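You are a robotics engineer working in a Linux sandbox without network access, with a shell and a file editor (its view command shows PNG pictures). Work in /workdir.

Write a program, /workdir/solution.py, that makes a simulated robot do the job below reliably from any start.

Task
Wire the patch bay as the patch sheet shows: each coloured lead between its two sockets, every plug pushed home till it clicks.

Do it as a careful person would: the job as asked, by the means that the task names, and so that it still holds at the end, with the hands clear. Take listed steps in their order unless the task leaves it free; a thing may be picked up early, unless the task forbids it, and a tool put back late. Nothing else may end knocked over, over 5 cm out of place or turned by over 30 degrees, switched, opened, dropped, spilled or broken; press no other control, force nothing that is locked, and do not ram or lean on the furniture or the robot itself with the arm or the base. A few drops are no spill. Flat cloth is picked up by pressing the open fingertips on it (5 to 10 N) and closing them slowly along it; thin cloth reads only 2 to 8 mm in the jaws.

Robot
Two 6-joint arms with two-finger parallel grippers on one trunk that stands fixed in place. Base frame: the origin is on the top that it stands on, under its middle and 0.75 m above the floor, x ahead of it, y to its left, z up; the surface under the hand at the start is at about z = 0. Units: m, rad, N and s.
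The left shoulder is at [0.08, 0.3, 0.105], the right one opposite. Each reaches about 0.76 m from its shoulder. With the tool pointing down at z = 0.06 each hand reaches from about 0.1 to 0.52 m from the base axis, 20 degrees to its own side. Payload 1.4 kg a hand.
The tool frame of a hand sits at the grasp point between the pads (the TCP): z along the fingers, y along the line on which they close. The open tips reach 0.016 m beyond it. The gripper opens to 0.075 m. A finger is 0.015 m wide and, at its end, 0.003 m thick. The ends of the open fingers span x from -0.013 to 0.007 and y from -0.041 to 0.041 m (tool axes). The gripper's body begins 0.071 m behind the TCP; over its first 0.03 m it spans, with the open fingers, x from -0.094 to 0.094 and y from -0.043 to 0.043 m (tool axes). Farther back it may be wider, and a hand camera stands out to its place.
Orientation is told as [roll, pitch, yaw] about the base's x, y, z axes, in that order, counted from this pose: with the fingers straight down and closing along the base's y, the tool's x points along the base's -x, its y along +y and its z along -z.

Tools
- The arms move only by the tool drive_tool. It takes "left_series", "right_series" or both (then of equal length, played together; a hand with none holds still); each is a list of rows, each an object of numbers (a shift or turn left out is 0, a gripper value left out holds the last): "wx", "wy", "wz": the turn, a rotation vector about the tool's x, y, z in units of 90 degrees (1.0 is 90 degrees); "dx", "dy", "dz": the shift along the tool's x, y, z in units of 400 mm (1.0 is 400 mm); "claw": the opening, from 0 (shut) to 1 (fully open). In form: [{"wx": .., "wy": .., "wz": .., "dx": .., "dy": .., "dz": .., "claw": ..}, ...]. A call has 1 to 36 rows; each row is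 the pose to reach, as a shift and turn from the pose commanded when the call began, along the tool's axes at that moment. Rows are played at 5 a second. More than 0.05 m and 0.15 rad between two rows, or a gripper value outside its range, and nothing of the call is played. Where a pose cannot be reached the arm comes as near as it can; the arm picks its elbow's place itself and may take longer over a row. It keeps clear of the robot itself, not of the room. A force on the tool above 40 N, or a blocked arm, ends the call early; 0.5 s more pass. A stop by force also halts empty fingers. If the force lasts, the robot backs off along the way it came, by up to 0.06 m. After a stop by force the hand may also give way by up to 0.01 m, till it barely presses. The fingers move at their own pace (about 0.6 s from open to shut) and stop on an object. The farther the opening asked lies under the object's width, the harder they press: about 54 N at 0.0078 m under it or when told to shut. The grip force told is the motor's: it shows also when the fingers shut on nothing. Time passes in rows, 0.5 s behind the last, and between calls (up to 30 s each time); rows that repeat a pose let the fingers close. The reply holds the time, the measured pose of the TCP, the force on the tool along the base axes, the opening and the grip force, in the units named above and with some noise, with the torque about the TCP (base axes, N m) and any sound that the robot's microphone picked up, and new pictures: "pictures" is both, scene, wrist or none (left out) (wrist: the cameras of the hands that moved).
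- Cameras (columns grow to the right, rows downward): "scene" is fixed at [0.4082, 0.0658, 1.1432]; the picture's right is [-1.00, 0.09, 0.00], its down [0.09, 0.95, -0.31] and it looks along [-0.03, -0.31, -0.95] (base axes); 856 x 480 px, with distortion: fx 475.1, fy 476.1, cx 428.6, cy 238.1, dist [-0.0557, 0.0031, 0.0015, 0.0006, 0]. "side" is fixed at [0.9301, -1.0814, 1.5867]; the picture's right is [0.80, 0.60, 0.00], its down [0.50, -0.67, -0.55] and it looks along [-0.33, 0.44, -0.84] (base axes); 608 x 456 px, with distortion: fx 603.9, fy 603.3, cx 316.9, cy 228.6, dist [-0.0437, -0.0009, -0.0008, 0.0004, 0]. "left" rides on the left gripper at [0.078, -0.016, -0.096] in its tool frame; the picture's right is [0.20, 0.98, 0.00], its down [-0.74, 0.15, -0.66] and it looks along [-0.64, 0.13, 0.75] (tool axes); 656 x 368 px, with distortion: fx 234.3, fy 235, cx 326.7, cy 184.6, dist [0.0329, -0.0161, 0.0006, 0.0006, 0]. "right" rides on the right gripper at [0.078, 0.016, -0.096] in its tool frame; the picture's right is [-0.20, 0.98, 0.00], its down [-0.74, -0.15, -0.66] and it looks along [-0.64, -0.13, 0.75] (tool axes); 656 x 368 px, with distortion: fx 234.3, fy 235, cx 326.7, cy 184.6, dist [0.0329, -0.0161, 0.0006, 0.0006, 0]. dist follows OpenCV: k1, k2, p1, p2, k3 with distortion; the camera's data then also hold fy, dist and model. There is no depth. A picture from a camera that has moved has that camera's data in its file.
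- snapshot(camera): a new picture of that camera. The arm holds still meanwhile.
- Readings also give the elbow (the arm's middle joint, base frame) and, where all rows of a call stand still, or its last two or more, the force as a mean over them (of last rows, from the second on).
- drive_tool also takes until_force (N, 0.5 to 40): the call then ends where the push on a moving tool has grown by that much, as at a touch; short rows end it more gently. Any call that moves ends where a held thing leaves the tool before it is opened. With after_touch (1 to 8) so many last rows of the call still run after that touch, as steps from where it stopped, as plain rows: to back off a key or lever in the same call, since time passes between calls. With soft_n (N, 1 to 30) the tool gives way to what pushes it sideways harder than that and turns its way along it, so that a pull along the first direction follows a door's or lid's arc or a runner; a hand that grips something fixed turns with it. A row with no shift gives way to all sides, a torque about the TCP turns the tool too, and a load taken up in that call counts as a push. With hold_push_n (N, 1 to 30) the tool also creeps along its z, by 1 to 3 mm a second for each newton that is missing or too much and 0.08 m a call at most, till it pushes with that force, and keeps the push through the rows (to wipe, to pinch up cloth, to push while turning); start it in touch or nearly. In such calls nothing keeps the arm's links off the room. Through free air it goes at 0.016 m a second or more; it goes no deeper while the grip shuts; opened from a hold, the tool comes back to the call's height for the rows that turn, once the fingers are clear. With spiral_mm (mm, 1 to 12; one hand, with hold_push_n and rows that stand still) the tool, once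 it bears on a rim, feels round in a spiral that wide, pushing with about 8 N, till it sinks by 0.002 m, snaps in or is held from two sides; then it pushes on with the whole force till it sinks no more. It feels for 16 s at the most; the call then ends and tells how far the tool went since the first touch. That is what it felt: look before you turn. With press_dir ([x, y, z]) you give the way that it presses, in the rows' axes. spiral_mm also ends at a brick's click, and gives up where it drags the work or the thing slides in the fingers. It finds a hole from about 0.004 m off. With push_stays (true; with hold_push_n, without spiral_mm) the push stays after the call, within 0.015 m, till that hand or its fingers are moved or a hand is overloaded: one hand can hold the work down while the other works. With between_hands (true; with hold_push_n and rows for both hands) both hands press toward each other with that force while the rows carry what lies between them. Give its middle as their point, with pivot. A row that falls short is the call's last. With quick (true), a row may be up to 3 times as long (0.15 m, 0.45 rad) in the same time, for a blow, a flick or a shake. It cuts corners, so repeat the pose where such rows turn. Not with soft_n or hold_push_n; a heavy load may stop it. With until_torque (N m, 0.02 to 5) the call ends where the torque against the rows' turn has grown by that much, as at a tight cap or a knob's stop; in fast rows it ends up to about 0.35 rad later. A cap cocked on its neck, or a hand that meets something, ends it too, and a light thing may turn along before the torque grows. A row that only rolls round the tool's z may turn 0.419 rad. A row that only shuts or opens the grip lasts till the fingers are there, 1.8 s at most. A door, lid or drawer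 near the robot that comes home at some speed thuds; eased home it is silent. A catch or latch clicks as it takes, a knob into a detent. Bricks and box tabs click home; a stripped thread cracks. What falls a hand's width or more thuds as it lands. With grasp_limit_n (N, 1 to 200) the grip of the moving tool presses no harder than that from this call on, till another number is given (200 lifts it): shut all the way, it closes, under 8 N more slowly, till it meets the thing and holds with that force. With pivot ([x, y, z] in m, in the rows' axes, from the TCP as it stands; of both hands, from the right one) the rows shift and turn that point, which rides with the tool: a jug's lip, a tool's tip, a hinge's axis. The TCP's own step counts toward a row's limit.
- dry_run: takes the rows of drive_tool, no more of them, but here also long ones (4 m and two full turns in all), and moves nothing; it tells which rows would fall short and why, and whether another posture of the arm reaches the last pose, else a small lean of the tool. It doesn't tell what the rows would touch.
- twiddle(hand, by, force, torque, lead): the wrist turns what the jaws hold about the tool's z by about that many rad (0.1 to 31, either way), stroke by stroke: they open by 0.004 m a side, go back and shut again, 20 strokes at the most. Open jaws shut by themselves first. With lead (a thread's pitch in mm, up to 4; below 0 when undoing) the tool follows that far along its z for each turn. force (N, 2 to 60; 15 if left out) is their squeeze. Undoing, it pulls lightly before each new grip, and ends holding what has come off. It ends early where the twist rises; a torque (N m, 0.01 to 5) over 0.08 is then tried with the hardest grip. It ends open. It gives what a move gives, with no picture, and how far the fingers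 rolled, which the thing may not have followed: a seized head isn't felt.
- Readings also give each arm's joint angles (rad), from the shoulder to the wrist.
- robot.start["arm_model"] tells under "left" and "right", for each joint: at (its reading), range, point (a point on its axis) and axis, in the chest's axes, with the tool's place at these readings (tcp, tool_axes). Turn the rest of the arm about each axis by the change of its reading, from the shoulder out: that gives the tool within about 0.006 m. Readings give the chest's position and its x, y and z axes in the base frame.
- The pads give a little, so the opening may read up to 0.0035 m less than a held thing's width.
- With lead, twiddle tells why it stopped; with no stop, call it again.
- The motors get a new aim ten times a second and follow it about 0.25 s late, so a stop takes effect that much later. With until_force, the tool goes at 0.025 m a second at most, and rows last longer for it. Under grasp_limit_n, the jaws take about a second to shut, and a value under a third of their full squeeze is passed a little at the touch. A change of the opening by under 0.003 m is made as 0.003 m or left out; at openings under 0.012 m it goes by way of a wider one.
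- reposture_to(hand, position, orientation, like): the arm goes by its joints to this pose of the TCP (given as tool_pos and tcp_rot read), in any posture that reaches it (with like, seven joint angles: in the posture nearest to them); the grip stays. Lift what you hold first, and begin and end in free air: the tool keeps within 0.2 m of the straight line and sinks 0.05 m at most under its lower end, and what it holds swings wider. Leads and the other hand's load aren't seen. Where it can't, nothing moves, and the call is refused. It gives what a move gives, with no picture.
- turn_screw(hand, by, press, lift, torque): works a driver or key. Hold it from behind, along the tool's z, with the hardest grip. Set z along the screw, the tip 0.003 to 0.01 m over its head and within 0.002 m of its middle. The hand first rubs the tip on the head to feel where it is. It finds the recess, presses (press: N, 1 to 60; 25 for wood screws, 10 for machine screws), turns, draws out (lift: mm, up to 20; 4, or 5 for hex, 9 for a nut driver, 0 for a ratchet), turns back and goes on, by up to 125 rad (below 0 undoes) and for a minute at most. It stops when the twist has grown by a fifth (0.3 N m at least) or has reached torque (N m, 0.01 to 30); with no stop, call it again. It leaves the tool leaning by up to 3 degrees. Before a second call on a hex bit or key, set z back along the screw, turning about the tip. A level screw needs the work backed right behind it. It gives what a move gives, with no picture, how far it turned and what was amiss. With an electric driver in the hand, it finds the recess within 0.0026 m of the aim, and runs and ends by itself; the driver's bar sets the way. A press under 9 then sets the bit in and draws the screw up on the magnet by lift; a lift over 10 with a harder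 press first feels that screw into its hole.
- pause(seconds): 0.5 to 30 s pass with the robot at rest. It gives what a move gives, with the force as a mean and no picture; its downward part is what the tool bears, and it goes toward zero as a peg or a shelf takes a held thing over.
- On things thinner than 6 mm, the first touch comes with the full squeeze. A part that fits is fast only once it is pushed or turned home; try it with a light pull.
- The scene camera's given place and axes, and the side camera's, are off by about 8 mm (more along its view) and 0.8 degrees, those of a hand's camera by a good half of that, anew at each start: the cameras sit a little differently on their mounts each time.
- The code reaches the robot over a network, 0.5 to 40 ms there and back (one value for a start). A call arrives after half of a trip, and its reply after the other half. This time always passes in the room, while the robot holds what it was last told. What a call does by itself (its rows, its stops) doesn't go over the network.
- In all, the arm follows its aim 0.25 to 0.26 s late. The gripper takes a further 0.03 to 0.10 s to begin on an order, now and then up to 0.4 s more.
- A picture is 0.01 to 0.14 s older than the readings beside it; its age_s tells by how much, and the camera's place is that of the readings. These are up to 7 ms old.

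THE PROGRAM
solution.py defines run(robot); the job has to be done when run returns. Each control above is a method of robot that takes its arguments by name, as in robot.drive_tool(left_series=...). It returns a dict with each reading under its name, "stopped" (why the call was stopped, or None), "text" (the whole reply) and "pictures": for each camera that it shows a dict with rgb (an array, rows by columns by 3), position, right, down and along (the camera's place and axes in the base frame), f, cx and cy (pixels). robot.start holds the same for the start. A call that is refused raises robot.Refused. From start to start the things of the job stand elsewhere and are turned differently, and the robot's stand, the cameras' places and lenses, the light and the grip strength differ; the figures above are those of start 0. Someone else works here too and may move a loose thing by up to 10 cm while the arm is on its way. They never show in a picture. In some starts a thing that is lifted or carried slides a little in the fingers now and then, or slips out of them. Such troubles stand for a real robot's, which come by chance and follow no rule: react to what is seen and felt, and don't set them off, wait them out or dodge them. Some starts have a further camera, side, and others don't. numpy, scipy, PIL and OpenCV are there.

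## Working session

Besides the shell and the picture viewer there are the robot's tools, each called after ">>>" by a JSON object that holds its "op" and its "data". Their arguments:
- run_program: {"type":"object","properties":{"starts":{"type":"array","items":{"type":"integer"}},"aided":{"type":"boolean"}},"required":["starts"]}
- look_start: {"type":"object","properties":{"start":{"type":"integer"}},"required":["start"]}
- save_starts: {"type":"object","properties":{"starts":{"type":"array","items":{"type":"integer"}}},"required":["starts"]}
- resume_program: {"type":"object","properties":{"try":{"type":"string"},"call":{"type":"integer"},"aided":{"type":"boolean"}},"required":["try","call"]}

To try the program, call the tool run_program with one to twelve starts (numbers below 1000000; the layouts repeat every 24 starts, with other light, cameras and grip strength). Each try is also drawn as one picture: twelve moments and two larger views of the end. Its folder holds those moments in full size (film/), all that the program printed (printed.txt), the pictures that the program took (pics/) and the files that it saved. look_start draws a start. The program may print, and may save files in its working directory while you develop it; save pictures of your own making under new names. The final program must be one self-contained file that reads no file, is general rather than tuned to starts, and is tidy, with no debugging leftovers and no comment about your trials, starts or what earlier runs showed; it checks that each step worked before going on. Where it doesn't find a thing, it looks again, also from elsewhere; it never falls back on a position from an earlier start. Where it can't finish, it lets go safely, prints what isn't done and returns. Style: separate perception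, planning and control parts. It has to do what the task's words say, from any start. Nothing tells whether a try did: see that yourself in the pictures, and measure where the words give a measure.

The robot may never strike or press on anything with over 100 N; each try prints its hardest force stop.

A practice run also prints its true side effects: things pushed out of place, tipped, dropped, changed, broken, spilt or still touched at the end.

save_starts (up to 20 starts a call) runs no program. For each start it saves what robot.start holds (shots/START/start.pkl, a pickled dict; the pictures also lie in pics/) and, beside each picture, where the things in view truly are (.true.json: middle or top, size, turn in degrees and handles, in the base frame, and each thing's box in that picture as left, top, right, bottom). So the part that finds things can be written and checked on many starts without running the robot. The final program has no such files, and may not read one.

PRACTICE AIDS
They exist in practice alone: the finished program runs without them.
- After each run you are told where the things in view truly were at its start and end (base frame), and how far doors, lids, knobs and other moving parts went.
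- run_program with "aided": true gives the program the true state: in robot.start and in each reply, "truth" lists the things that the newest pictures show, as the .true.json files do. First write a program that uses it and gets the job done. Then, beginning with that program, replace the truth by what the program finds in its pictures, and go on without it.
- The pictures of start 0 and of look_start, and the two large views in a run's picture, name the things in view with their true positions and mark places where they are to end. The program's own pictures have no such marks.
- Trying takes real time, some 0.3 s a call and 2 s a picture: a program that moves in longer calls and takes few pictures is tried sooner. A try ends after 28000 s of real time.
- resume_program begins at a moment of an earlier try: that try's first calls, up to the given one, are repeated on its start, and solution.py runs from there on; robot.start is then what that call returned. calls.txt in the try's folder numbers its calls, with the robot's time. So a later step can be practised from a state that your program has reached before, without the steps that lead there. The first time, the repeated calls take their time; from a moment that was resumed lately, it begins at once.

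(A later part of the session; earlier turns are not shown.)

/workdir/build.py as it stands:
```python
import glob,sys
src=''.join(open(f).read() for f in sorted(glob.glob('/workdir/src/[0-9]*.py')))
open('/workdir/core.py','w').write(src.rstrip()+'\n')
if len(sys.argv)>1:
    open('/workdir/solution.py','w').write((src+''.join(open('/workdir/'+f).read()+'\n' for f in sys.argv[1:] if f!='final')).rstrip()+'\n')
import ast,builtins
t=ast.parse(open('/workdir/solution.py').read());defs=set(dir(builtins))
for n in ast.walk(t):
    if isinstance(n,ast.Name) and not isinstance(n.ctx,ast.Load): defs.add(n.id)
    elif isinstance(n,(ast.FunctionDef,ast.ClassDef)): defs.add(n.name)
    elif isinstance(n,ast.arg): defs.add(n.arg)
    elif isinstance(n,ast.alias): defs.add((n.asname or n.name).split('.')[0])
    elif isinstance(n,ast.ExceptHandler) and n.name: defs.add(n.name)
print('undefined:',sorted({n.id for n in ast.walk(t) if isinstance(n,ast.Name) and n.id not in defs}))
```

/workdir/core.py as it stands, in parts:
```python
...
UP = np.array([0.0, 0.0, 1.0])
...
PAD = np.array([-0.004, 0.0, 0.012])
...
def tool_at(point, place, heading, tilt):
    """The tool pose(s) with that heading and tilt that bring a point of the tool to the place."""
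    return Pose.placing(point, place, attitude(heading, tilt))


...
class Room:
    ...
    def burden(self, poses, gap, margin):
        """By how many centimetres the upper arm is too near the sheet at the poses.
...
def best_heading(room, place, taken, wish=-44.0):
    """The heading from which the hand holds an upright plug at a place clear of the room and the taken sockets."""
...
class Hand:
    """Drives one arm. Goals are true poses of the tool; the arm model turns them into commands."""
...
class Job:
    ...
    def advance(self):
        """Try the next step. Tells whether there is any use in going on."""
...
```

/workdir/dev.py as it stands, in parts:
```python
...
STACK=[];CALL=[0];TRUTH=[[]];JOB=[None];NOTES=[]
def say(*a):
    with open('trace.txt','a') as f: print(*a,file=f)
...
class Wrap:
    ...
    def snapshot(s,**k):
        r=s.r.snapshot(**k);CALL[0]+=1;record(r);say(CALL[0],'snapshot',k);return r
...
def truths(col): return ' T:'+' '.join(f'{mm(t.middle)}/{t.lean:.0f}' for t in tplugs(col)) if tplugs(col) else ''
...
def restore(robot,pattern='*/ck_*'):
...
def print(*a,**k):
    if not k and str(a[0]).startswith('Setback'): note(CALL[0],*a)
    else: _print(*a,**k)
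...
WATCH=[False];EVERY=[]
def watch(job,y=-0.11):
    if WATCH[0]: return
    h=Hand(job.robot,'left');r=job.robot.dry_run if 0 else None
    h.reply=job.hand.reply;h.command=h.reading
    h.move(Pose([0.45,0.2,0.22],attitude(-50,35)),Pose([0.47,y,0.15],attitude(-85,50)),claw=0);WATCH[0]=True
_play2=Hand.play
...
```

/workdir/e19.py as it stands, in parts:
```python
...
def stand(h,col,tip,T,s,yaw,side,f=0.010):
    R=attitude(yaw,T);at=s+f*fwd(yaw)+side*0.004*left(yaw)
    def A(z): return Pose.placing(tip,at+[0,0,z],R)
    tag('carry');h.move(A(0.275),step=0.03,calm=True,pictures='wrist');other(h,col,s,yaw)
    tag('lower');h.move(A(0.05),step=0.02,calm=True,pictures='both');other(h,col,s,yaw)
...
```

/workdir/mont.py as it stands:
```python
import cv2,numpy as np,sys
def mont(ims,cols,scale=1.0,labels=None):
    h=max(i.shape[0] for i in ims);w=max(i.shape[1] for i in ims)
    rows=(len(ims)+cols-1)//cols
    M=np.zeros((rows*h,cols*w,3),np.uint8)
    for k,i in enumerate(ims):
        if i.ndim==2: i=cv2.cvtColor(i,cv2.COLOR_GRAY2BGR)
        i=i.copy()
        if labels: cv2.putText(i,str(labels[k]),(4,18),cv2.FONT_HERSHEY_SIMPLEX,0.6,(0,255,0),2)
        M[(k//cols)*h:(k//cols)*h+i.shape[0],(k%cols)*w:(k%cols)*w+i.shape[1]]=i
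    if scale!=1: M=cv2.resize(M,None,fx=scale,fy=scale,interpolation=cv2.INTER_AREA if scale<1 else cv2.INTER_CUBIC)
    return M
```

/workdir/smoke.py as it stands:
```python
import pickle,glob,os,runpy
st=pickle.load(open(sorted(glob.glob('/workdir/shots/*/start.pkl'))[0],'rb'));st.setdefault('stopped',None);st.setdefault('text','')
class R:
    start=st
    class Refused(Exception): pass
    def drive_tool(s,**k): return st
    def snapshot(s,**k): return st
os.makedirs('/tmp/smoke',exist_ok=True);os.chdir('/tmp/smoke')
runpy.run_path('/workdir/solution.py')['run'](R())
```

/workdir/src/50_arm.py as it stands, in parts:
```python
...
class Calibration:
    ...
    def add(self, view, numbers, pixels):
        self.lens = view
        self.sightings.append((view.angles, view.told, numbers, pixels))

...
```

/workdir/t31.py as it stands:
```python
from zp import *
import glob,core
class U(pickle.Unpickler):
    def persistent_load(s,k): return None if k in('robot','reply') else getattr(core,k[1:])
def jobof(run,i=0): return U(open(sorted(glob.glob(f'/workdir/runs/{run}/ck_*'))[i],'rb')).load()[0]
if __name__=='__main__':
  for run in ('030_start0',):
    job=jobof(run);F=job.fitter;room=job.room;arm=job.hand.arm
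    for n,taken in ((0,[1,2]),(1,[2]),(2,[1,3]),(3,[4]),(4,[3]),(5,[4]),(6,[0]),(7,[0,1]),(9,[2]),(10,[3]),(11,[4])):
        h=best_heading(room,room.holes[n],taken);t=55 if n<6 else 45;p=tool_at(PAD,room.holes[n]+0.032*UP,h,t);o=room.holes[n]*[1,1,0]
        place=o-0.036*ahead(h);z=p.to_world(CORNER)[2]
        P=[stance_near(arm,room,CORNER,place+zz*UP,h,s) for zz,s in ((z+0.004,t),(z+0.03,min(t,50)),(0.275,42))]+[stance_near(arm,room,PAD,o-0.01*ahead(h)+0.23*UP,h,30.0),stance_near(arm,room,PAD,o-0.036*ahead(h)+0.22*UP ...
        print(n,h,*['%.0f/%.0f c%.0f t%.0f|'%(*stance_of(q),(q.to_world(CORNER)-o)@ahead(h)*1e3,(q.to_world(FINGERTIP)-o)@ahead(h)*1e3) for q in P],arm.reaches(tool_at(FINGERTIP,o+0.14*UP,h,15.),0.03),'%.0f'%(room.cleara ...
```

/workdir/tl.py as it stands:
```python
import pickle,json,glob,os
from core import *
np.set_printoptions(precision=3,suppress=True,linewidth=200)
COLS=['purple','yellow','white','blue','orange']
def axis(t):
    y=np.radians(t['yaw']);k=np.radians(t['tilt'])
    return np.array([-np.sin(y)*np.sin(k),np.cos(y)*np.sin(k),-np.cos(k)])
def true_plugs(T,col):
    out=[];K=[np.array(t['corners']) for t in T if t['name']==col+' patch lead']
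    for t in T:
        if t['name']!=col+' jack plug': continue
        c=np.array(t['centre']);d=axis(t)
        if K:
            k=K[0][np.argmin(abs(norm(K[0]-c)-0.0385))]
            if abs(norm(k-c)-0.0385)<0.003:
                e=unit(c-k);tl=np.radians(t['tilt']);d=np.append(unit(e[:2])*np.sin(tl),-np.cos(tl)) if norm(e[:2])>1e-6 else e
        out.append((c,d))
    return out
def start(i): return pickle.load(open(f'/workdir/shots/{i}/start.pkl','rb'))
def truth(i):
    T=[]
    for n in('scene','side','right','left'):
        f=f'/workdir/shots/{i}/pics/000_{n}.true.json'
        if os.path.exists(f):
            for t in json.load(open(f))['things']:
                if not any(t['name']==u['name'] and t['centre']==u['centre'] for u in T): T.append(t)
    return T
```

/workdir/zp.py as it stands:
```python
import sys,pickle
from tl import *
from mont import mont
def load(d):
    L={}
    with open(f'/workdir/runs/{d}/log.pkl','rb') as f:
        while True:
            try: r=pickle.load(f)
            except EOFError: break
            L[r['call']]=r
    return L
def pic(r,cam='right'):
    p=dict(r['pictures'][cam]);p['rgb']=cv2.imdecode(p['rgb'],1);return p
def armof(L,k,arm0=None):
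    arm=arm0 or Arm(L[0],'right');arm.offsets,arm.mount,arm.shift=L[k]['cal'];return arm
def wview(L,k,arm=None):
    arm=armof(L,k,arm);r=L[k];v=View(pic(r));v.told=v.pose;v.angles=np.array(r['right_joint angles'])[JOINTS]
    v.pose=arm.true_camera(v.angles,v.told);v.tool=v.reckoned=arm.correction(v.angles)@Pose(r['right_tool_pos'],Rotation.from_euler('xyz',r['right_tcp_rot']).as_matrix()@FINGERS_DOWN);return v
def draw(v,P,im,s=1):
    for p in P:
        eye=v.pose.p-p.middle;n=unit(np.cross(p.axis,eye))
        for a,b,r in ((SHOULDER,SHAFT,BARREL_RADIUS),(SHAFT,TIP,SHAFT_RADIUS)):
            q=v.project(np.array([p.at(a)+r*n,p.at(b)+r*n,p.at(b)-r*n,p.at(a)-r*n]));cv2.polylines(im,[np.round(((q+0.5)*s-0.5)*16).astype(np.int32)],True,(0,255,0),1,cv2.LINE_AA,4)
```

```bash
cd /workdir && sed -i 's/def jobof(run,i=0): return U(open(sorted(glob.glob(f.\/workdir\/runs\/{run}\/ck_\*.))\[i\],.rb.)).load()\[0\]/def jobof(run,i=0):\n    job=U(open(sorted(glob.glob(f"\/workdir\/runs\/{run}\/ck_*"))[i],"rb")).load()[0];job.room.arm=job.hand.arm;return job/' t31.py && cat > t42.py <<'EOF'
from t31 import *
import time
seen=set()
for d in sorted(glob.glob('runs/03[4-9]*'))[::-1]:
    run=d[5:];s=int(run.split('start')[1])%24
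    if s in seen: continue
    try: job=jobof(run)
    except Exception as e: continue
    seen.add(s);room=job.room;out=[]
    for n,taken in ((0,[]),(1,[0,6]),(2,[1,7]),(3,[2,9]),(4,[3,10]),(5,[4,11]),(6,[0]),(7,[0,1]),(9,[2]),(10,[3]),(11,[4])):
        h=best_heading(room,room.holes[n],taken)
        H=np.array([h,h+12]);b=room.burden(tool_at(PAD,room.holes[n]+0.036*UP,H,55.),-1,0)
        out.append(f'{h:.0f}:{b[0]*10:.0f}/{b[1]*10:.0f}')
    print(s,(room.stand.p[:2]*1e3).round().astype(int),' '.join(out))
EOF
python3 t42.py
```

```text
23 [ 171 -556] -44:0/0 -44:0/0 -44:0/0 -44:0/0 -44:0/0 -44:0/0 -62:0/0 -62:0/0 -44:0/0 -44:0/0 -44:0/0
19 [ 148 -564] -44:0/0 -44:0/0 -44:0/0 -44:0/1 -44:0/0 -44:0/0 -62:0/0 -62:0/0 -44:0/0 -44:0/0 -44:0/0
17 [ 172 -564] -44:0/0 -44:0/0 -44:0/0 -44:0/0 -44:0/0 -44:0/0 -62:0/0 -62:0/0 -44:0/0 -44:0/0 -44:0/0
16 [ 169 -557] -44:0/0 -44:0/0 -44:0/0 -44:0/4 -44:0/0 -44:0/0 -62:0/0 -62:0/0 -44:0/0 -44:0/0 -44:0/0
11 [ 142 -562] -44:0/0 -44:0/0 -44:0/0 -44:0/0 -44:0/0 -44:0/0 -62:0/0 -62:0/0 -44:0/0 -44:0/0 -44:0/0
9 [ 151 -610] -44:0/0 -44:0/0 -44:0/0 -44:0/0 -44:0/0 -44:0/0 -62:0/0 -62:0/0 -44:0/0 -44:0/0 -44:0/0
7 [ 118 -566] -44:0/0 -44:0/0 -44:0/0 -44:0/0 -44:0/0 -44:0/0 -62:0/0 -62:0/0 -44:0/0 -44:0/0 -44:0/0
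6 [ 135 -564] -44:0/0 -44:0/0 -44:0/0 -44:0/0 -44:0/0 -44:0/0 -62:0/0 -62:0/0 -44:0/0 -44:0/0 -44:0/0
4 [ 170 -582] -44:0/0 -44:0/0 -44:0/0 -44:0/0 -44:0/0 -44:0/0 -62:0/0 -62:0/0 -44:0/0 -44:0/0 -44:0/0
3 [ 168 -606] -44:0/0 -44:0/0 -44:0/0 -44:0/0 -44:0/0 -44:0/0 -62:0/0 -62:0/0 -44:0/0 -44:0/0 -44:0/0
2 [ 144 -558] -44:0/0 -44:0/0 -44:4/0 -44:0/17 -44:0/0 -44:0/0 -62:0/0 -62:0/0 -44:0/0 -44:0/0 -44:0/0
1 [ 179 -541] -44:0/0 -44:0/0 -44:4/5 -44:0/17 -44:0/0 -44:inf/0 -62:0/0 -62:0/0 -44:0/5 -44:0/0 -44:0/0
5 [ 133 -539] -44:0/0 -44:2/0 -44:25/20 -44:3/34 -44:0/1 -44:inf/0 -62:0/0 -62:0/0 -44:0/17 -44:0/0 -44:0/0
14 [  94 -526] -44:0/0 -44:0/0 -44:0/0 -44:0/0 -44:0/0 -44:0/0 -62:0/0 -62:0/0 -44:0/0 -44:0/0 -44:0/0
22 [ 183 -571] -44:0/0 -44:0/0 -44:0/0 -44:0/0 -44:0/0 -44:inf/0 -62:0/0 -62:0/0 -44:0/0 -44:0/0 -44:0/0
21 [ 131 -540] -44:0/0 -44:4/0 -44:10/23 -44:0/16 -44:0/0 -44:0/0 -62:0/0 -62:0/0 -44:0/0 -44:0/0 -44:0/0
20 [ 142 -566] -44:0/0 -44:0/0 -44:0/0 -44:0/9 -44:0/0 -44:0/0 -62:0/0 -62:0/0 -44:0/0 -44:0/0 -44:0/0
18 [ 152 -559] -44:0/0 -44:0/0 -44:3/2 -44:0/16 -44:0/0 -44:0/0 -62:0/0 -62:0/0 -44:0/3 -44:0/0 -44:0/0
15 [ 174 -581] -44:0/0 -44:0/0 -44:0/0 -44:0/0 -44:0/0 -44:0/0 -62:0/0 -62:0/0 -44:0/0 -44:0/0 -44:0/0
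13 [ 155 -558] -44:0/0 -44:0/0 -44:0/0 -44:0/0 -44:0/0 -44:0/0 -62:0/0 -62:0/0 -44:0/0 -44:0/0 -44:0/0
12 [ 150 -585] -44:0/0 -44:0/0 -44:0/0 -44:0/0 -44:0/0 -44:0/0 -62:0/0 -62:0/0 -44:0/0 -44:0/0 -44:0/0
8 [ 177 -546] -44:0/0 -44:0/0 -44:0/9 -44:0/0 -44:0/0 -44:inf/0 -62:0/0 -62:0/0 -44:0/0 -44:0/0 -44:0/0
10 [ 128 -568] -44:0/0 -44:0/0 -44:5/1 -44:0/15 -44:0/0 -44:0/0 -62:0/0 -62:0/0 -44:0/0 -44:0/0 -44:0/0
```

```bash
cd /workdir && cat tr.py; grep -n "CHECKPOINT" runs/039_start25/trace.txt | head -12; grep -n "CHECKPOINT" runs/039_start28/trace.txt | tr '\n' ' '; grep -n "CHECKPOINT" runs/039_start26/trace.txt | tr '\n' ' '; grep -n "CHECKPOINT" runs/039_start43/trace.txt | tr '\n' ' '
```

```text
import sys,re
t=open('/workdir/runs/'+sys.argv[1]+'/trace.txt').read().split('\n');a,b=int(sys.argv[2]),int(sys.argv[3]);keep=sys.argv[4] if len(sys.argv)>4 else '.'
n=0
for l in t:
    m=re.match(r'(\d+) ',l)
    if m: n=int(m[1])
    if a<=n<=b and not l.startswith('##') and 'snapshot' not in l and re.search(keep,l):
        l=re.sub(r'right hand out of reach.*?can: row \d+ ','',l);l=re.sub(r' +',' ',l).replace('[ ','[').replace('(1 is at the shoulder)','');l=re.sub(r' t=\d+','',l)
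        print(l[:210])
16:CHECKPOINT 0 call 11
107:CHECKPOINT 1 call 62
195:CHECKPOINT 2 call 112
288:CHECKPOINT 3 call 164
577:CHECKPOINT 4 call 317
824:CHECKPOINT 5 call 444
1015:CHECKPOINT 6 call 538
1268:CHECKPOINT 7 call 671
1290:CHECKPOINT 8 call 686
1335:CHECKPOINT 9 call 715
1367:CHECKPOINT 10 call 732
1389:CHECKPOINT 11 call 744
16:CHECKPOINT 0 call 11 98:CHECKPOINT 1 call 53 143:CHECKPOINT 2 call 82 280:CHECKPOINT 3 call 157 407:CHECKPOINT 4 call 228 517:CHECKPOINT 5 call 289 610:CHECKPOINT 6 call 343 629:CHECKPOINT 7 call 356 675:CHECKPOINT 8 call 386 721:CHECKPOINT 9 call 416 765:CHECKPOINT 10 call 444 781:CHECKPOINT 11 call 454 805:CHECKPOINT 12 call 470 16:CHECKPOINT 0 call 11 135:CHECKPOINT 1 call 76 180:CHECKPOINT 2 call 105 269:CHECKPOINT 3 call 154 360:CHECKPOINT 4 call 204 464:CHECKPOINT 5 call 263 564:CHECKPOINT 6 call 320 585:CHECKPOINT 7 call 335 627:CHECKPOINT 8 call 362 670:CHECKPOINT 9 call 390 713:CHECKPOINT 10 call 418 729:CHECKPOINT 11 call 428 754:CHECKPOINT 12 call 445 16:CHECKPOINT 0 call 11 400:CHECKPOINT 1 call 212 446:CHECKPOINT 2 call 242 541:CHECKPOINT 3 call 297 648:CHECKPOINT 4 call 354 667:CHECKPOINT 5 call 367 809:CHECKPOINT 6 call 449 911:CHECKPOINT 7 call 507 930:CHECKPOINT 8 call 520 976:CHECKPOINT 9 call 550 1022:CHECKPOINT 10 call 580 1067:CHECKPOINT 11 call 610 1084:CHECKPOINT 12 call 620 1111:CHECKPOINT 13 call 637 
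```

```bash
cd /workdir && timeout 500 python3 smoke.py | tail -3; cat runs/039_start28/printed.txt | head -c 1200
```

```text
TROUBLE 11 the sockets could not be made out
cpu 1
bbl 84 ; sbl 124 ; bye 234 ; bor 344 ; bwh 434 ; bpu 520 ; ppu 540 ; swh 584 ; sor 625 ; sbl 666 ; 450 Setback: the yellow plug slipped from the fingers ; sye 680 ; 466 Setback: the yellow plug slipped from the fingers ; sye 705 ; 483 Setback: the yellow plug could not be taken out of its socket ; home 9
cpu 43
```

>>> {"op": "resume_program", "data": {"try": "039_start28", "call": 416, "aided": true}}

```text
start 28: the program ran to its end; ended at 772 s after 103 calls; force stops 0; side effects: none; picture: runs/040_start28/film.png
truly, at the start (base frame, m): purple patch lead middle [0.463, -0.58, 0.002]; purple jack plug middle [0.369, -0.619, 0.007], turned 99.0 degrees; purple jack plug middle [0.361, -0.571, 0.007], turned 99.0 degrees; yellow patch lead middle [0.42, -0.49, 0.004]; yellow jack plug middle [0.323, -0.523, 0.007], turned 95.0 degrees; yellow jack plug middle [0.319, -0.475, 0.007], turned 95.0 degrees; white patch lead middle [0.246, -0.036, 0.009]; white jack plug middle [0.175, -0.109, 0.007], turned 122.0 degrees; white jack plug middle [0.15, -0.068, 0.007], turned 122.0 degrees; blue patch lead middle [0.386, -0.038, 0.004]; blue jack plug middle [0.288, -0.011, 0.007], turned 61.0 degrees; blue jack plug middle [0.311, 0.031, 0.007], turned 61.0 degrees; orange patch lead middle [0.423, 0.121, 0.004]; orange jack plug middle [0.327, 0.087, 0.007], turned 96.0 degrees; orange jack plug middle [0.322, 0.134, 0.007], turned 96.0 degrees; patch sheet middle [0.096, -0.593, 0.107], turned 95.0 degrees
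truly, at the end (base frame, m): purple patch lead middle [0.299, -0.21, 0.151]; purple jack plug middle [0.271, -0.226, 0.054], turned 44.0 degrees; purple jack plug middle [0.309, -0.183, 0.054], turned 36.0 degrees; yellow patch lead middle [0.307, -0.391, 0.146]; yellow jack plug middle [0.271, -0.398, 0.054], turned 22.0 degrees; yellow jack plug middle [0.309, -0.355, 0.054], turned 22.0 degrees; white patch lead middle [0.296, -0.2, 0.149]; white jack plug middle [0.271, -0.183, 0.054], turned 19.0 degrees; white jack plug middle [0.309, -0.225, 0.054], turned 54.0 degrees; blue patch lead middle [0.283, -0.381, 0.118]; blue jack plug middle [0.271, -0.312, 0.054], turned 66.0 degrees; blue jack plug middle [0.309, -0.398, 0.054], turned 25.0 degrees; orange patch lead middle [0.297, -0.268, 0.152]; orange jack plug middle [0.271, -0.269, 0.054], turned 58.0 degrees; orange jack plug middle [0.309, -0.268, 0.054], turned 40.0 degrees; burnt valve middle [0.2, 0.48, 0.044], turned 90.0 degrees
resume 039_start28/ck_0416_625.9_0.1974_-0.2401.pkl 0.0002
sbl 655 ; sye 714 ; pbl 734 ; pye 764 ; home 10
cpu 4
```

>>> {"op": "resume_program", "data": {"try": "039_start26", "call": 390, "aided": true}}

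```text
start 26: the program ran to its end; ended at 704 s after 74 calls; force stops 0; side effects: none; picture: runs/041_start26/film.png
truly, at the start (base frame, m): purple patch lead middle [0.359, -0.622, 0.004]; purple jack plug middle [0.257, -0.633, 0.007], turned 83.0 degrees; purple jack plug middle [0.264, -0.585, 0.007], turned 83.0 degrees; yellow patch lead middle [0.321, -0.505, 0.004]; yellow jack plug middle [0.222, -0.528, 0.007], turned 90.0 degrees; yellow jack plug middle [0.223, -0.48, 0.007], turned 90.0 degrees; white patch lead middle [0.474, -0.066, 0.0]; white jack plug middle [0.373, -0.08, 0.007], turned 85.0 degrees; white jack plug middle [0.378, -0.032, 0.007], turned 85.0 degrees; blue patch lead middle [0.467, 0.006, 0.0]; blue jack plug middle [0.368, 0.028, 0.007], turned 64.0 degrees; blue jack plug middle [0.389, 0.071, 0.007], turned 64.0 degrees; orange patch lead middle [0.356, 0.11, 0.004]; orange jack plug middle [0.252, 0.116, 0.007], turned 67.0 degrees; orange jack plug middle [0.271, 0.161, 0.007], turned 67.0 degrees; burnt valve middle [0.2, 0.48, 0.044], turned 90.0 degrees
truly, at the end (base frame, m): purple patch lead middle [0.299, -0.209, 0.152]; purple jack plug middle [0.271, -0.226, 0.054], turned 49.0 degrees; purple jack plug middle [0.309, -0.183, 0.054], turned 38.0 degrees; yellow patch lead middle [0.302, -0.39, 0.148]; yellow jack plug middle [0.271, -0.398, 0.054], turned 38.0 degrees; yellow jack plug middle [0.309, -0.355, 0.054], turned 17.0 degrees; white patch lead middle [0.3, -0.202, 0.15]; white jack plug middle [0.271, -0.183, 0.054], turned 17.0 degrees; white jack plug middle [0.309, -0.225, 0.054], turned 38.0 degrees; blue patch lead middle [0.291, -0.384, 0.124]; blue jack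 plug middle [0.271, -0.311, 0.054], turned 62.0 degrees; blue jack plug middle [0.309, -0.397, 0.054], turned 40.0 degrees; orange patch lead middle [0.307, -0.262, 0.148]; orange jack plug middle [0.271, -0.269, 0.054], turned 63.0 degrees; orange jack plug middle [0.309, -0.268, 0.054], turned 39.0 degrees; burnt valve middle [0.2, 0.48, 0.044], turned 90.0 degrees
resume 039_start26/ck_0390_603.5_0.1910_-0.2396.pkl 0.0001
sbl 634 ; sye 680 ; pbl 698 ; home 10
cpu 3
```

```bash
cd /workdir; python3 tr.py 039_start25 250 317 | cut -c1-200 | tail -62
```

```text
286 take.pinch p=[198 -99 33] -42/-10/0 e=[0 2 4] w=28.1 
 lying_plugs white [153 -63 7]/90 0.78 err [18.0 -23.5 0.2] tip [16.8 -24.8 0.2] 3deg; [115 -85 7]/90 0.69 err [-25.6 8.1 -0.8] tip [3.9 -7.9 3.9] 52deg; T:[135 -40 7]/90 [141 -93 8]/83
 < pinch None
287 take.let_go p=[198 -99 33] -42/-10/0 e=[0 2 4] w=28.1 
288 take.let_go p=[198 -102 68] -42/-10/-0 e=[1 -1 -2] w=28.1 
 lying_plugs white [209 -519 7]/90 0.74 err [68.2 -426.5 -0.8] tip [48.8 -412.2 3.9] 37deg; [224 -449 7]/90 0.73 err [83.2 -355.9 -0.8] tip [117.8 -371.8 3.9] 60deg; T:[135 -40 7]/90 [141 -93 8]/83
 lying_plugs white [157 -113 7]/90 1.12 err [16.0 -20.2 -0.8] tip [10.0 13.4 3.9] 53deg; [145 -159 7]/90 1.06 err [4.2 -66.1 -0.8] tip [-2.7 -36.1 3.9] 48deg; T:[135 -40 7]/90 [141 -93 8]/83
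290 take.find_lead p=[218 -94 102] 15/0/0 e=[2 0 4] w=74.6 
291 take.find_lead p=[218 -95 102] 15/1/0 e=[2 -0 4] w=74.6 
 lying_plugs white [166 -74 7]/90 0.64 err [24.8 19.2 -0.8] tip [19.8 25.1 3.9] 14deg; [148 -39 7]/90 0.55 err [13.5 1.0 0.2] tip [38.3 14.0 0.2] 43deg; T:[135 -40 7]/90 [141 -93 8]/83
292 take.find_lead p=[183 -136 106] 15/0/0 e=[-1 -1 1] w=74.6 
293 take.find_lead p=[183 -136 106] 15/0/-0 e=[-1 -1 1] w=74.6 
 lying_plugs white [139 -97 7]/90 1.04 err [-1.9 -4.1 -0.8] tip [-2.1 -4.4 3.9] 7deg; [133 -43 7]/90 0.90 err [-2.4 -3.1 0.2] tip [-4.5 -5.7 0.2] 5deg; T:[135 -40 7]/90 [141 -93 8]/83
 < find_lead ((P([139.1 -97.1 7.2] [-0.81 -0.59 0. ] 1.04), P([132.6 -43.1 7.2] [-0.81 0.59 0. ] 0.90)), )
 grasp G([151 -88 7] -0.015 0.0 36/-10)
294 take.pinch p=[152 -88 70] 36/-10/0 e=[1 1 2] w=28.9 
295 take.pinch p=[151 -89 31] 36/-10/0 e=[0 -0 2] w=28.9 
 lying_plugs white [140 -98 7]/90 0.70 err [-0.7 -4.8 -0.8] tip [-1.0 -4.9 3.9] 7deg; [149 -90 7]/90 0.69 err [7.8 3.0 -0.8] tip [2.2 9.5 3.9] 15deg; T:[135 -40 7]/90 [141 -93 8]/83
 grasp G([152 -89 7] -0.015 0.0 36/-34)
296 take.pinch p=[150 -92 14] 36/-34/-0 e=[-2 -3 9] w=28.9 
297 take.pinch p=[148 -92 13] 35/-35/-0 e=[-4 -3 7] w=12.8 
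 < pinch P([3.5 -0.0 17.4] [0.82 -0. 0.58] 0.00)
298 take.stand_up p=[148 -121 76] 31/54/-1 e=[-1 -1 -2] w=12.8 
 held th=54 [5.3 0.0 18.0] 0.92 tip [148.1 -121.1 26.4] lean 0.7 err [-1.3 -6.3 1.9] tip [-3.1 -7.7 1.8] 3deg n 0 fix [0.0 0.0 0.0] T:[184 -119 20]/60 [149 -115 63]/4
 < stand_up P([5.3 0.0 18.0] [0.8 0. 0.59] 0.92)
299 bring.take p=[148 -119 382] 60/53/-1 e=[-1 -0 -3] w=12.8 
 hanging 0 T:[176 -92 308]/36 [143 -107 367]/2 [33 -10 86]
 < take (P([5.3 0.0 18.0] [0.8 0. 0.59] 0.92), -1)
300 set_in.land p=[251 -229 382] 17/53/-0 e=[-2 -1 -3] w=12.8 
301 set_in.land p=[291 -235 126] -43/53/-1 e=[-4 0 -3] w=12.6 
302 set_in.land p=[305 -227 106] -44/53/-0 e=[-3 2 -0] w=12.6 
 held th=52 [4.8 0.3 18.4] 0.89 tip [304.9 -225.5 57.3] lean 2.0 err [-2.3 -1.9 -0.2] tip [-2.7 -1.3 -0.2] 1deg n 5 fix [-1.4 1.3 0.4] T:[300 -247 71]/41 [306 -223 96]/3
 standing_plugs white [295 -245 75]/35 0.95 err [-4.6 1.9 4.0] tip [-5.2 11.9 1.5] 15deg; T:[300 -247 71]/41 [306 -223 96]/3
 standing_plugs white [292 -234 73]/47 1.13 err [-8.3 13.2 1.5] tip [21.5 28.8 4.2] 52deg; [300 -250 71]/41 1.11 err [0.2 -2.9 -0.1] tip [33.1 8.4 -0.3] 54deg; T:[300 -247 71]/41 [306 -223 96]/3
 < find_standing P([300.2 -249.9 70.9] [0.27 0.59 -0.76] 1.11)
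303 set_in.land p=[279 -267 191] -44/52/-0 e=[-1 -0 -3] w=12.6 
304 set_in.land p=[279 -267 129] -44/52/-0 e=[-1 0 -0] w=12.6 
305 set_in.land p=[308 -229 107] -44/52/0 e=[-0 -1 1] w=12.6 
 held th=51 [5.0 0.1 18.3] 0.93 tip [307.5 -228.0 58.8] lean 1.6 err [-2.5 -0.5 0.3] tip [-2.1 -0.6 0.3] 1deg n 4 fix [-1.0 0.7 1.1] T:[281 -291 124]/39 [309 -227 97]/1
 standing_plugs white [309 -240 79]/31 0.60 err [-0.1 -12.7 -18.0] tip [-18.2 -20.4 -12.4] 31deg; [236 -213 79]/26 0.58 err [-73.5 13.7 -17.6] tip [-78.6 -1.9 -13.8] 25deg; T:[281 -291 124]/39 [309 -2
 standing_plugs white [236 -213 73]/48 0.69 err [-73.2 13.7 -24.0] tip [-50.4 -2.4 -11.3] 47deg; [240 -254 65]/63 0.67 err [-68.6 -26.6 -32.4] tip [-45.2 -50.7 -11.5] 62deg; T:[281 -291 124]/39 [309 -
 < find_standing None
 < land (P([5.0 0.1 18.3] [0.78 -0. 0.63] 0.93), None)
306 bring.set_in p=[306 -229 382] 6/51/0 e=[-3 -1 -2] w=12.8 
307 set_in.land p=[252 -228 382] 11/55/0 e=[-0 0 -2] w=12.8 
308 set_in.land p=[293 -235 129] -44/50/0 e=[-2 0 -1] w=12.6 
309 set_in.land p=[308 -228 105] -44/50/-0 e=[-0 -0 -1] w=12.6 
 held th=50 [5.4 0.4 17.6] 0.94 tip [306.5 -226.4 56.5] lean 1.4 err [-2.1 -0.7 -0.0] tip [-2.0 -1.0 -0.0] 0deg n 5 fix [-1.0 1.3 0.4] T:[309 -239 71]/50 [308 -225 95]/1
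 standing_plugs white [297 -234 76]/39 0.68 err [-12.3 4.7 4.5] tip [-5.7 -29.6 -0.7] 55deg; [297 -241 80]/30 0.58 err [-11.9 -2.5 8.7] tip [-16.4 13.5 0.2] 28deg; T:[309 -239 71]/50 [308 -225 95]/1
 standing_plugs white [308 -241 71]/48 1.00 err [-1.1 -2.0 -0.0] tip [38.7 4.4 -1.1] 63deg; T:[309 -239 71]/50 [308 -225 95]/1
 < find_standing None
 < land (P([5.4 0.4 17.6] [0.76 -0.01 0.65] 0.94), None)
310 bring.set_in p=[308 -228 380] 6/50/0 e=[-1 -0 -4] w=12.8 
 < set_in False
311 bring.lay_down p=[148 -119 189] 30/53/-0 e=[-1 1 -1] w=12.8 
312 bring.lay_down p=[145 -97 24] 35/-36/-1 e=[-2 -4 9] w=12.8 
313 lay_down.let_go p=[146 -94 20] 35/-35/-0 e=[-2 -2 6] w=28.7 
314 lay_down.let_go p=[147 -93 68] 36/-29/0 e=[0 -1 -2] w=28.8 
315 let_go p=[147 -93 68] 35/-30/0 e=[0 -1 -2] w=31.8 
316 let_go.let_go p=[147 -93 69] 35/-30/0 e=[0 -1 -1] w=28.8 
317 p=[147 -93 69] 35/-30/0 e=[0 -1 -1] w=28.8 
CHECKPOINT 4 call 317
```

```bash
cd /workdir && python3 tr.py 039_start25 178 232 | cut -c1-190 | grep -v "align\|push_in\|held th" | sed -n 8,60p
```

```text
 < find_standing P([321.4 -228.3 83.0] [0.03 0.05 -1. ] 1.19)
 < land (P([10.9 0.2 17.5] [0.8 -0.01 0.6 ] 0.93), P([321.4 -228.3 83.0] [0.03 0.05 -1. ] 1.19))
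191 set_in.seat p=[273 -276 81] -44/50/2 e=[1 -1 1] w=12.6 
192 set_in.seat p=[272 -274 80] -45/50/2 e=[0 0 1] w=24.6 
 seated_plug white [270 -271 66]/0 0.88 err [-1.1 -2.0 0.4] tip [-1.4 -1.4 0.4] 1deg; T:[271 -269 66]/1 [320 -238 81]/22
 < seat P([269.9 -271.0 66.4] [0. 0. -1.] 0.88)
193 set_in.back_off p=[249 -257 86] -45/50/1 e=[-2 -1 -1] w=24.6 
194 take_free.take_upright p=[299 -211 101] -48/51/5 e=[-2 -1 -1] w=31.6 
 standing_plugs white [315 -234 82]/15 1.15 err [-2.8 -0.1 0.2] tip [11.3 -2.3 -0.3] 21deg; T:[271 -269 66]/1 [318 -234 82]/18
 < find_standing P([315.2 -234.1 82.2] [0.18 0.19 -0.96] 1.15)
195 take_free.take_upright p=[291 -217 102] -63/49/24 e=[-1 -0 1] w=31.6 
 standing_plugs white [314 -233 82]/15 1.18 err [-4.3 1.2 0.2] tip [10.2 -2.0 -0.3] 22deg; T:[271 -269 66]/1 [318 -234 82]/18
 < find_standing P([313.7 -232.8 82.2] [0.2 0.17 -0.97] 1.18)
196 take_free.take_upright p=[314 -237 93] -63/51/25 e=[-0 -0 0] w=31.6 
197 take_free.take_upright p=[313 -238 93] -63/51/24 e=[-1 -0 -0] w=0.0 
198 take_free.take_upright p=[313 -237 93] -63/51/24 e=[-1 -0 -0] w=32.0 
199 take_upright.back_off p=[293 -218 98] -63/51/24 e=[-1 -0 -3] w=32.0 
 < take_upright None
200 unplug.take_upright p=[251 -250 85] -45/52/1 e=[1 1 -1] w=32.0 
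 seated_plug white [270 -271 67]/1 1.03 err [-1.3 -1.9 0.8] tip [-1.4 -0.8 0.8] 2deg; T:[271 -269 66]/2 [318 -233 83]/15
201 unplug.take_upright p=[272 -271 78] -45/53/1 e=[-1 3 -1] w=32.0 
202 unplug.take_upright p=[271 -272 77] -44/53/1 e=[-1 1 -1] w=12.6 
 < take_upright P([5.6 -0.0 17.5] [0.79 0. 0.62] 0.00)
203 unplug.draw_out p=[270 -273 107] -44/53/0 e=[-1 -1 -1] w=12.6 
 < unplug P([5.6 -0.0 17.5] [0.79 0. 0.62] 0.00)
204 bring.set_in p=[272 -271 382] 6/52/-0 e=[-1 1 -2] w=12.8 
205 set_in.land p=[300 -273 382] -3/51/-1 e=[-4 -1 -2] w=12.8 
206 set_in.land p=[275 -259 128] -44/51/-0 e=[-3 1 -1] w=12.6 
207 set_in.land p=[270 -271 106] -44/52/0 e=[-2 1 -1] w=12.6 
 standing_plugs white [325 -229 84]/4 1.17 err [-2.6 -0.4 -0.4] tip [-1.8 3.1 -0.4] 5deg; T:[270 -268 95]/2 [328 -229 84]/4
 < find_standing P([325.4 -229.4 83.6] [0.06 0.03 -1. ] 1.17)
 < land (P([6.7 0.3 17.1] [0.77 -0.01 0.63] 0.95), P([325.4 -229.4 83.6] [0.06 0.03 -1. ] 1.17))
211 set_in.seat p=[271 -273 105] -43/50/-1 e=[-1 -0 -3] w=12.6 
220 set_in.seat p=[272 -272 77] -42/51/-1 e=[1 -1 1] w=12.6 
221 set_in.seat p=[272 -271 76] -42/51/-1 e=[0 0 0] w=24.8 
 seated_plug white [271 -271 66]/1 0.85 err [-0.4 -2.4 -0.0] tip [-0.3 -3.0 -0.0] 1deg; T:[271 -269 66]/1 [322 -235 82]/17
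 < seat P([270.6 -271.4 66.0] [-0.01 -0. -1. ] 0.85)
222 set_in.back_off p=[251 -253 81] -42/51/-2 e=[-0 -0 -3] w=24.8 
223 take_free.take_upright p=[302 -210 101] -49/53/6 e=[-3 0 -2] w=31.7 
 standing_plugs white [317 -231 83]/17 1.13 err [-4.3 2.2 0.8] tip [-0.1 14.3 0.8] 19deg; T:[271 -269 66]/1 [321 -233 82]/17
 < find_standing P([316.7 -230.8 82.8] [0.29 0.08 -0.95] 1.13)
224 take_free.take_upright p=[292 -213 101] -63/53/25 e=[-0 0 -1] w=31.7 
 standing_plugs white [315 -230 83]/18 1.13 err [-6.0 3.5 0.6] tip [-1.4 15.0 0.8] 19deg; T:[271 -269 66]/1 [321 -233 82]/17
 < find_standing P([315.0 -229.5 82.6] [0.3 0.07 -0.95] 1.13)
225 take_free.take_upright p=[313 -234 93] -63/54/25 e=[-1 0 -1] w=31.7 
226 take_free.take_upright p=[313 -234 93] -62/54/25 e=[-1 0 -1] w=0.0 
227 take_free.take_upright p=[313 -233 93] -62/54/25 e=[-1 1 -1] w=32.0 
228 take_upright.back_off p=[294 -216 101] -62/54/24 e=[0 -1 -1] w=32.0 
 < take_upright None
229 unplug.take_upright p=[250 -252 84] -43/52/-1 e=[-1 0 -2] w=32.0 
 seated_plug white [270 -271 66]/1 1.01 err [-0.8 -2.0 0.1] tip [-0.8 -1.5 0.1] 1deg; T:[271 -269 66]/1 [322 -232 83]/15
230 unplug.take_upright p=[272 -275 79] -45/52/1 e=[-1 -0 1] w=32.0 
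231 unplug.take_upright p=[272 -275 79] -45/52/1 e=[-1 -0 1] w=12.8 
```

```bash
cd /workdir && cat > e25.py <<'EOF'
def play3(self,readings,claw,**o):
    ok=_play2(self,readings,claw,**o)
    if WATCH[0] and self.side=='right' and STACK[-2:]==['take_free','take_upright']:
        self.robot.snapshot(camera='left');say('      ',truths('white'));self.robot.snapshot(camera='right')
    return ok
Hand.play=play3
def main(robot):
    job,i=restore(robot);JOB[0]=job;watch(job,-0.08)
    _un=job.unplug
    def un(*a): raise KeyError('stop')
    job.unplug=un
    job.advance()
EOF
python3 build.py dev.py e25.py; cat pv.py
```

```text
undefined: []
# pv.py run:call,call,... [run:call,...]  -> v/a.png, wrist pictures turned upright and brightened
from zp import *
ims=[];lab=[];crop='full' not in sys.argv
for a in sys.argv[1:]:
    if ':' not in a: continue
    d,ks=a.split(':');L=load(d)
    for k in map(int,ks.split(',')):
        while not L.get(k,{}).get('pictures'): k-=1
        r=L[k];cam='right' if 'right' in r['pictures'] else list(r['pictures'])[0]
        im=pic(r,cam)['rgb'][...,::-1]
        if cam=='right':
            im=im[::-1,::-1]
            if crop: im=im[40:,150:550]
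        ims.append((255*(im/255.)**0.6).astype(np.uint8));lab.append(f'{d[9:]}:{k}')
cv2.imwrite('v/a.png',mont(ims,min(len(ims),4 if crop else 2),1,lab))
```

>>> {"op": "resume_program", "data": {"try": "039_start25", "call": 164, "aided": true}}

```text
start 25: the program ran to its end; ended at 322 s after 40 calls; force stops 0; side effects: none; picture: runs/042_start25/film.png
truly, at the start (base frame, m): purple patch lead middle [0.362, -0.632, 0.004]; purple jack plug middle [0.261, -0.62, 0.007], turned 69.0 degrees; purple jack plug middle [0.278, -0.575, 0.007], turned 70.0 degrees; yellow patch lead middle [0.37, -0.487, 0.004]; yellow jack plug middle [0.271, -0.512, 0.007], turned 91.0 degrees; yellow jack plug middle [0.271, -0.464, 0.007], turned 91.0 degrees; white patch lead middle [0.248, -0.136, 0.005]; white jack plug middle [0.145, -0.153, 0.007], turned 74.0 degrees; white jack plug middle [0.158, -0.107, 0.007], turned 74.0 degrees; blue patch lead middle [0.333, -0.076, 0.004]; blue jack plug middle [0.239, -0.035, 0.007], turned 52.0 degrees; blue jack plug middle [0.269, 0.003, 0.007], turned 52.0 degrees; orange patch lead middle [0.306, 0.097, 0.004]; orange jack plug middle [0.204, 0.092, 0.007], turned 79.0 degrees; orange jack plug middle [0.213, 0.139, 0.007], turned 79.0 degrees; valve holder middle [0.2, 0.48, 0.012], turned 90.0 degrees
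truly, at the end (base frame, m): purple patch lead middle [0.362, -0.632, 0.004]; purple jack plug middle [0.261, -0.62, 0.007], turned 69.0 degrees; purple jack plug middle [0.278, -0.575, 0.007], turned 70.0 degrees; yellow patch lead middle [0.3, -0.357, 0.157]; yellow jack plug middle [0.27, -0.355, 0.066], turned 46.0 degrees; yellow jack plug middle [0.309, -0.355, 0.054], turned 18.0 degrees; white patch lead middle [0.303, -0.252, 0.17]; white jack plug middle [0.271, -0.269, 0.066], turned 46.0 degrees; white jack plug middle [0.312, -0.236, 0.083], turned 38.0 degrees; blue patch lead middle [0.303, -0.403, 0.157]; blue jack plug middle [0.271, -0.398, 0.066], turned 40.0 degrees; blue jack plug middle [0.309, -0.397, 0.054], turned 17.0 degrees; orange patch lead middle [0.301, -0.29, 0.157]; orange jack plug middle [0.271, -0.312, 0.066], turned 45.0 degrees; orange jack plug middle [0.309, -0.269, 0.054], turned 38.0 degrees; patch sheet middle [0.104, -0.541, 0.107], turned 85.0 degrees
resume 039_start25/ck_0164_260.1_0.2514_-0.2097.pkl 0.0004
ckets)
  File "solution.py", line 2064, in g
    r=f(*a,**k)
  File "solution.py", line 1924, in bring
    if self.set_in(colour, held, side, near, far):
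  File "solution.py", line 2064, in g
    r=f(*a,**k)
  File "solution.py", line 1941, in set_in
    held = self.unplug(colour, anchor, plug, heading)
  File "solution.py", line 2151, in un
    def un(*a): raise KeyError('stop')
KeyError: 'stop'

cpu 4
```

```bash
cd /workdir; python3 tr.py 042_start25 165 260 | cut -c1-190 | grep -v "align\|push_in\|held th" | tail -42
```

```text
176 stand_up.swivel p=[161 -158 9] 39/-34/-0 e=[-1 -0 3] w=17.6 
177 stand_up.swivel p=[161 -158 9] 39/-34/-0 e=[-1 -0 3] w=12.6 
 < swivel P([7.4 0.0 19.8] [0.83 0. 0.56] 0.00)
178 take.stand_up p=[297 -151 80] 40/55/0 e=[-3 0 -2] w=12.6 
 < stand_up P([7.1 -0.9 20.1] [0.8 -0. 0.6] 0.73)
179 bring.take p=[301 -150 385] 45/53/0 e=[-1 0 -2] w=12.6 
 hanging 1 T:[297 -146 371]/4 [270 -90 256]/1 [87 64 106]
 < take (P([7.1 -0.9 20.1] [0.8 -0. 0.6] 0.73), 1)
180 set_in.land p=[301 -272 384] -3/52/-1 e=[-2 -0 -3] w=12.6 
181 set_in.land p=[276 -258 131] -44/53/-0 e=[-1 -0 -1] w=12.6 
182 set_in.land p=[270 -269 109] -44/53/0 e=[-1 1 -0] w=12.6 
 standing_plugs white [314 -233 83]/2 1.22 err [-1.5 -1.1 -0.7] tip [-0.9 -2.9 -0.8] 3deg; T:[268 -263 95]/3 [316 -232 84]/4
 < find_standing P([314.5 -233.1 83.3] [-0.03 0.01 -1. ] 1.22)
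 < land (P([10.2 0.4 17.6] [0.81 0. 0.58] 0.97), P([314.5 -233.1 83.3] [-0.03 0.01 -1. ] 1.22))
189 set_in.seat p=[273 -274 80] -42/55/-2 e=[1 -2 2] w=12.6 
190 set_in.seat p=[273 -273 79] -42/55/-2 e=[1 -1 0] w=24.6 
 seated_plug white [270 -271 66]/1 0.88 err [-1.1 -1.9 0.2] tip [-1.9 -2.0 0.2] 1deg; T:[271 -269 66]/1 [311 -235 83]/9
 < seat P([269.9 -270.9 66.2] [-0.01 -0.01 -1. ] 0.88)
191 set_in.back_off p=[253 -254 86] -42/55/-2 e=[1 -1 -0] w=24.6 
192 take_free.take_upright p=[294 -216 104] -43/51/-1 e=[-0 -2 1] w=31.6 
 T:[271 -269 66]/1 [311 -235 83]/8
 standing_plugs white [308 -234 84]/8 1.13 err [-3.1 0.9 0.6] tip [4.2 0.4 0.6] 11deg; T:[271 -269 66]/1 [311 -235 83]/8
 < find_standing P([307.9 -234.1 83.6] [0.1 0.1 -0.99] 1.13)
195 take_free.take_upright p=[311 -238 96] -54/52/13 e=[-0 1 1] w=31.6 
 T:[271 -269 66]/1 [314 -239 83]/14
198 take_free.take_upright p=[310 -239 97] -54/52/13 e=[-0 0 1] w=9.9 
 T:[271 -269 66]/1 [315 -238 83]/11
201 take_free.take_upright p=[310 -239 96] -54/52/13 e=[-1 0 1] w=31.9 
 T:[271 -269 66]/1 [313 -239 83]/13
204 take_upright.back_off p=[290 -220 100] -54/51/13 e=[-0 -0 -3] w=31.9 
 < take_upright None
 File "solution.py", line 2064, in g
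 r=f(*a,**k)
 File "solution.py", line 1924, in bring
 if self.set_in(colour, held, side, near, far):
 File "solution.py", line 2064, in g
 r=f(*a,**k)
 File "solution.py", line 1941, in set_in
 held = self.unplug(colour, anchor, plug, heading)
 File "solution.py", line 2151, in un
 def un(*a): raise KeyError('stop')
KeyError: 'stop'
```

```bash
cd /workdir && cat > t43.py <<'EOF'
from zp import *
L=load('042_start25');ims=[];lab=[]
for k in (193,196,199):
    im=pic(L[k],'left')['rgb'][...,::-1];ims.append((255*(im/255.)**0.6).astype(np.uint8)[::-1,::-1][20:348,130:530]);lab.append(str(k))
for k in (194,197,200):
    im=pic(L[k],'right')['rgb'][...,::-1];ims.append((255*(im/255.)**0.6).astype(np.uint8)[::-1,::-1][40:,150:550]);lab.append(str(k))
cv2.imwrite('v/a.png',mont(ims,3,1.3,lab))
EOF
python3 t43.py
```

```text
(no output)
```

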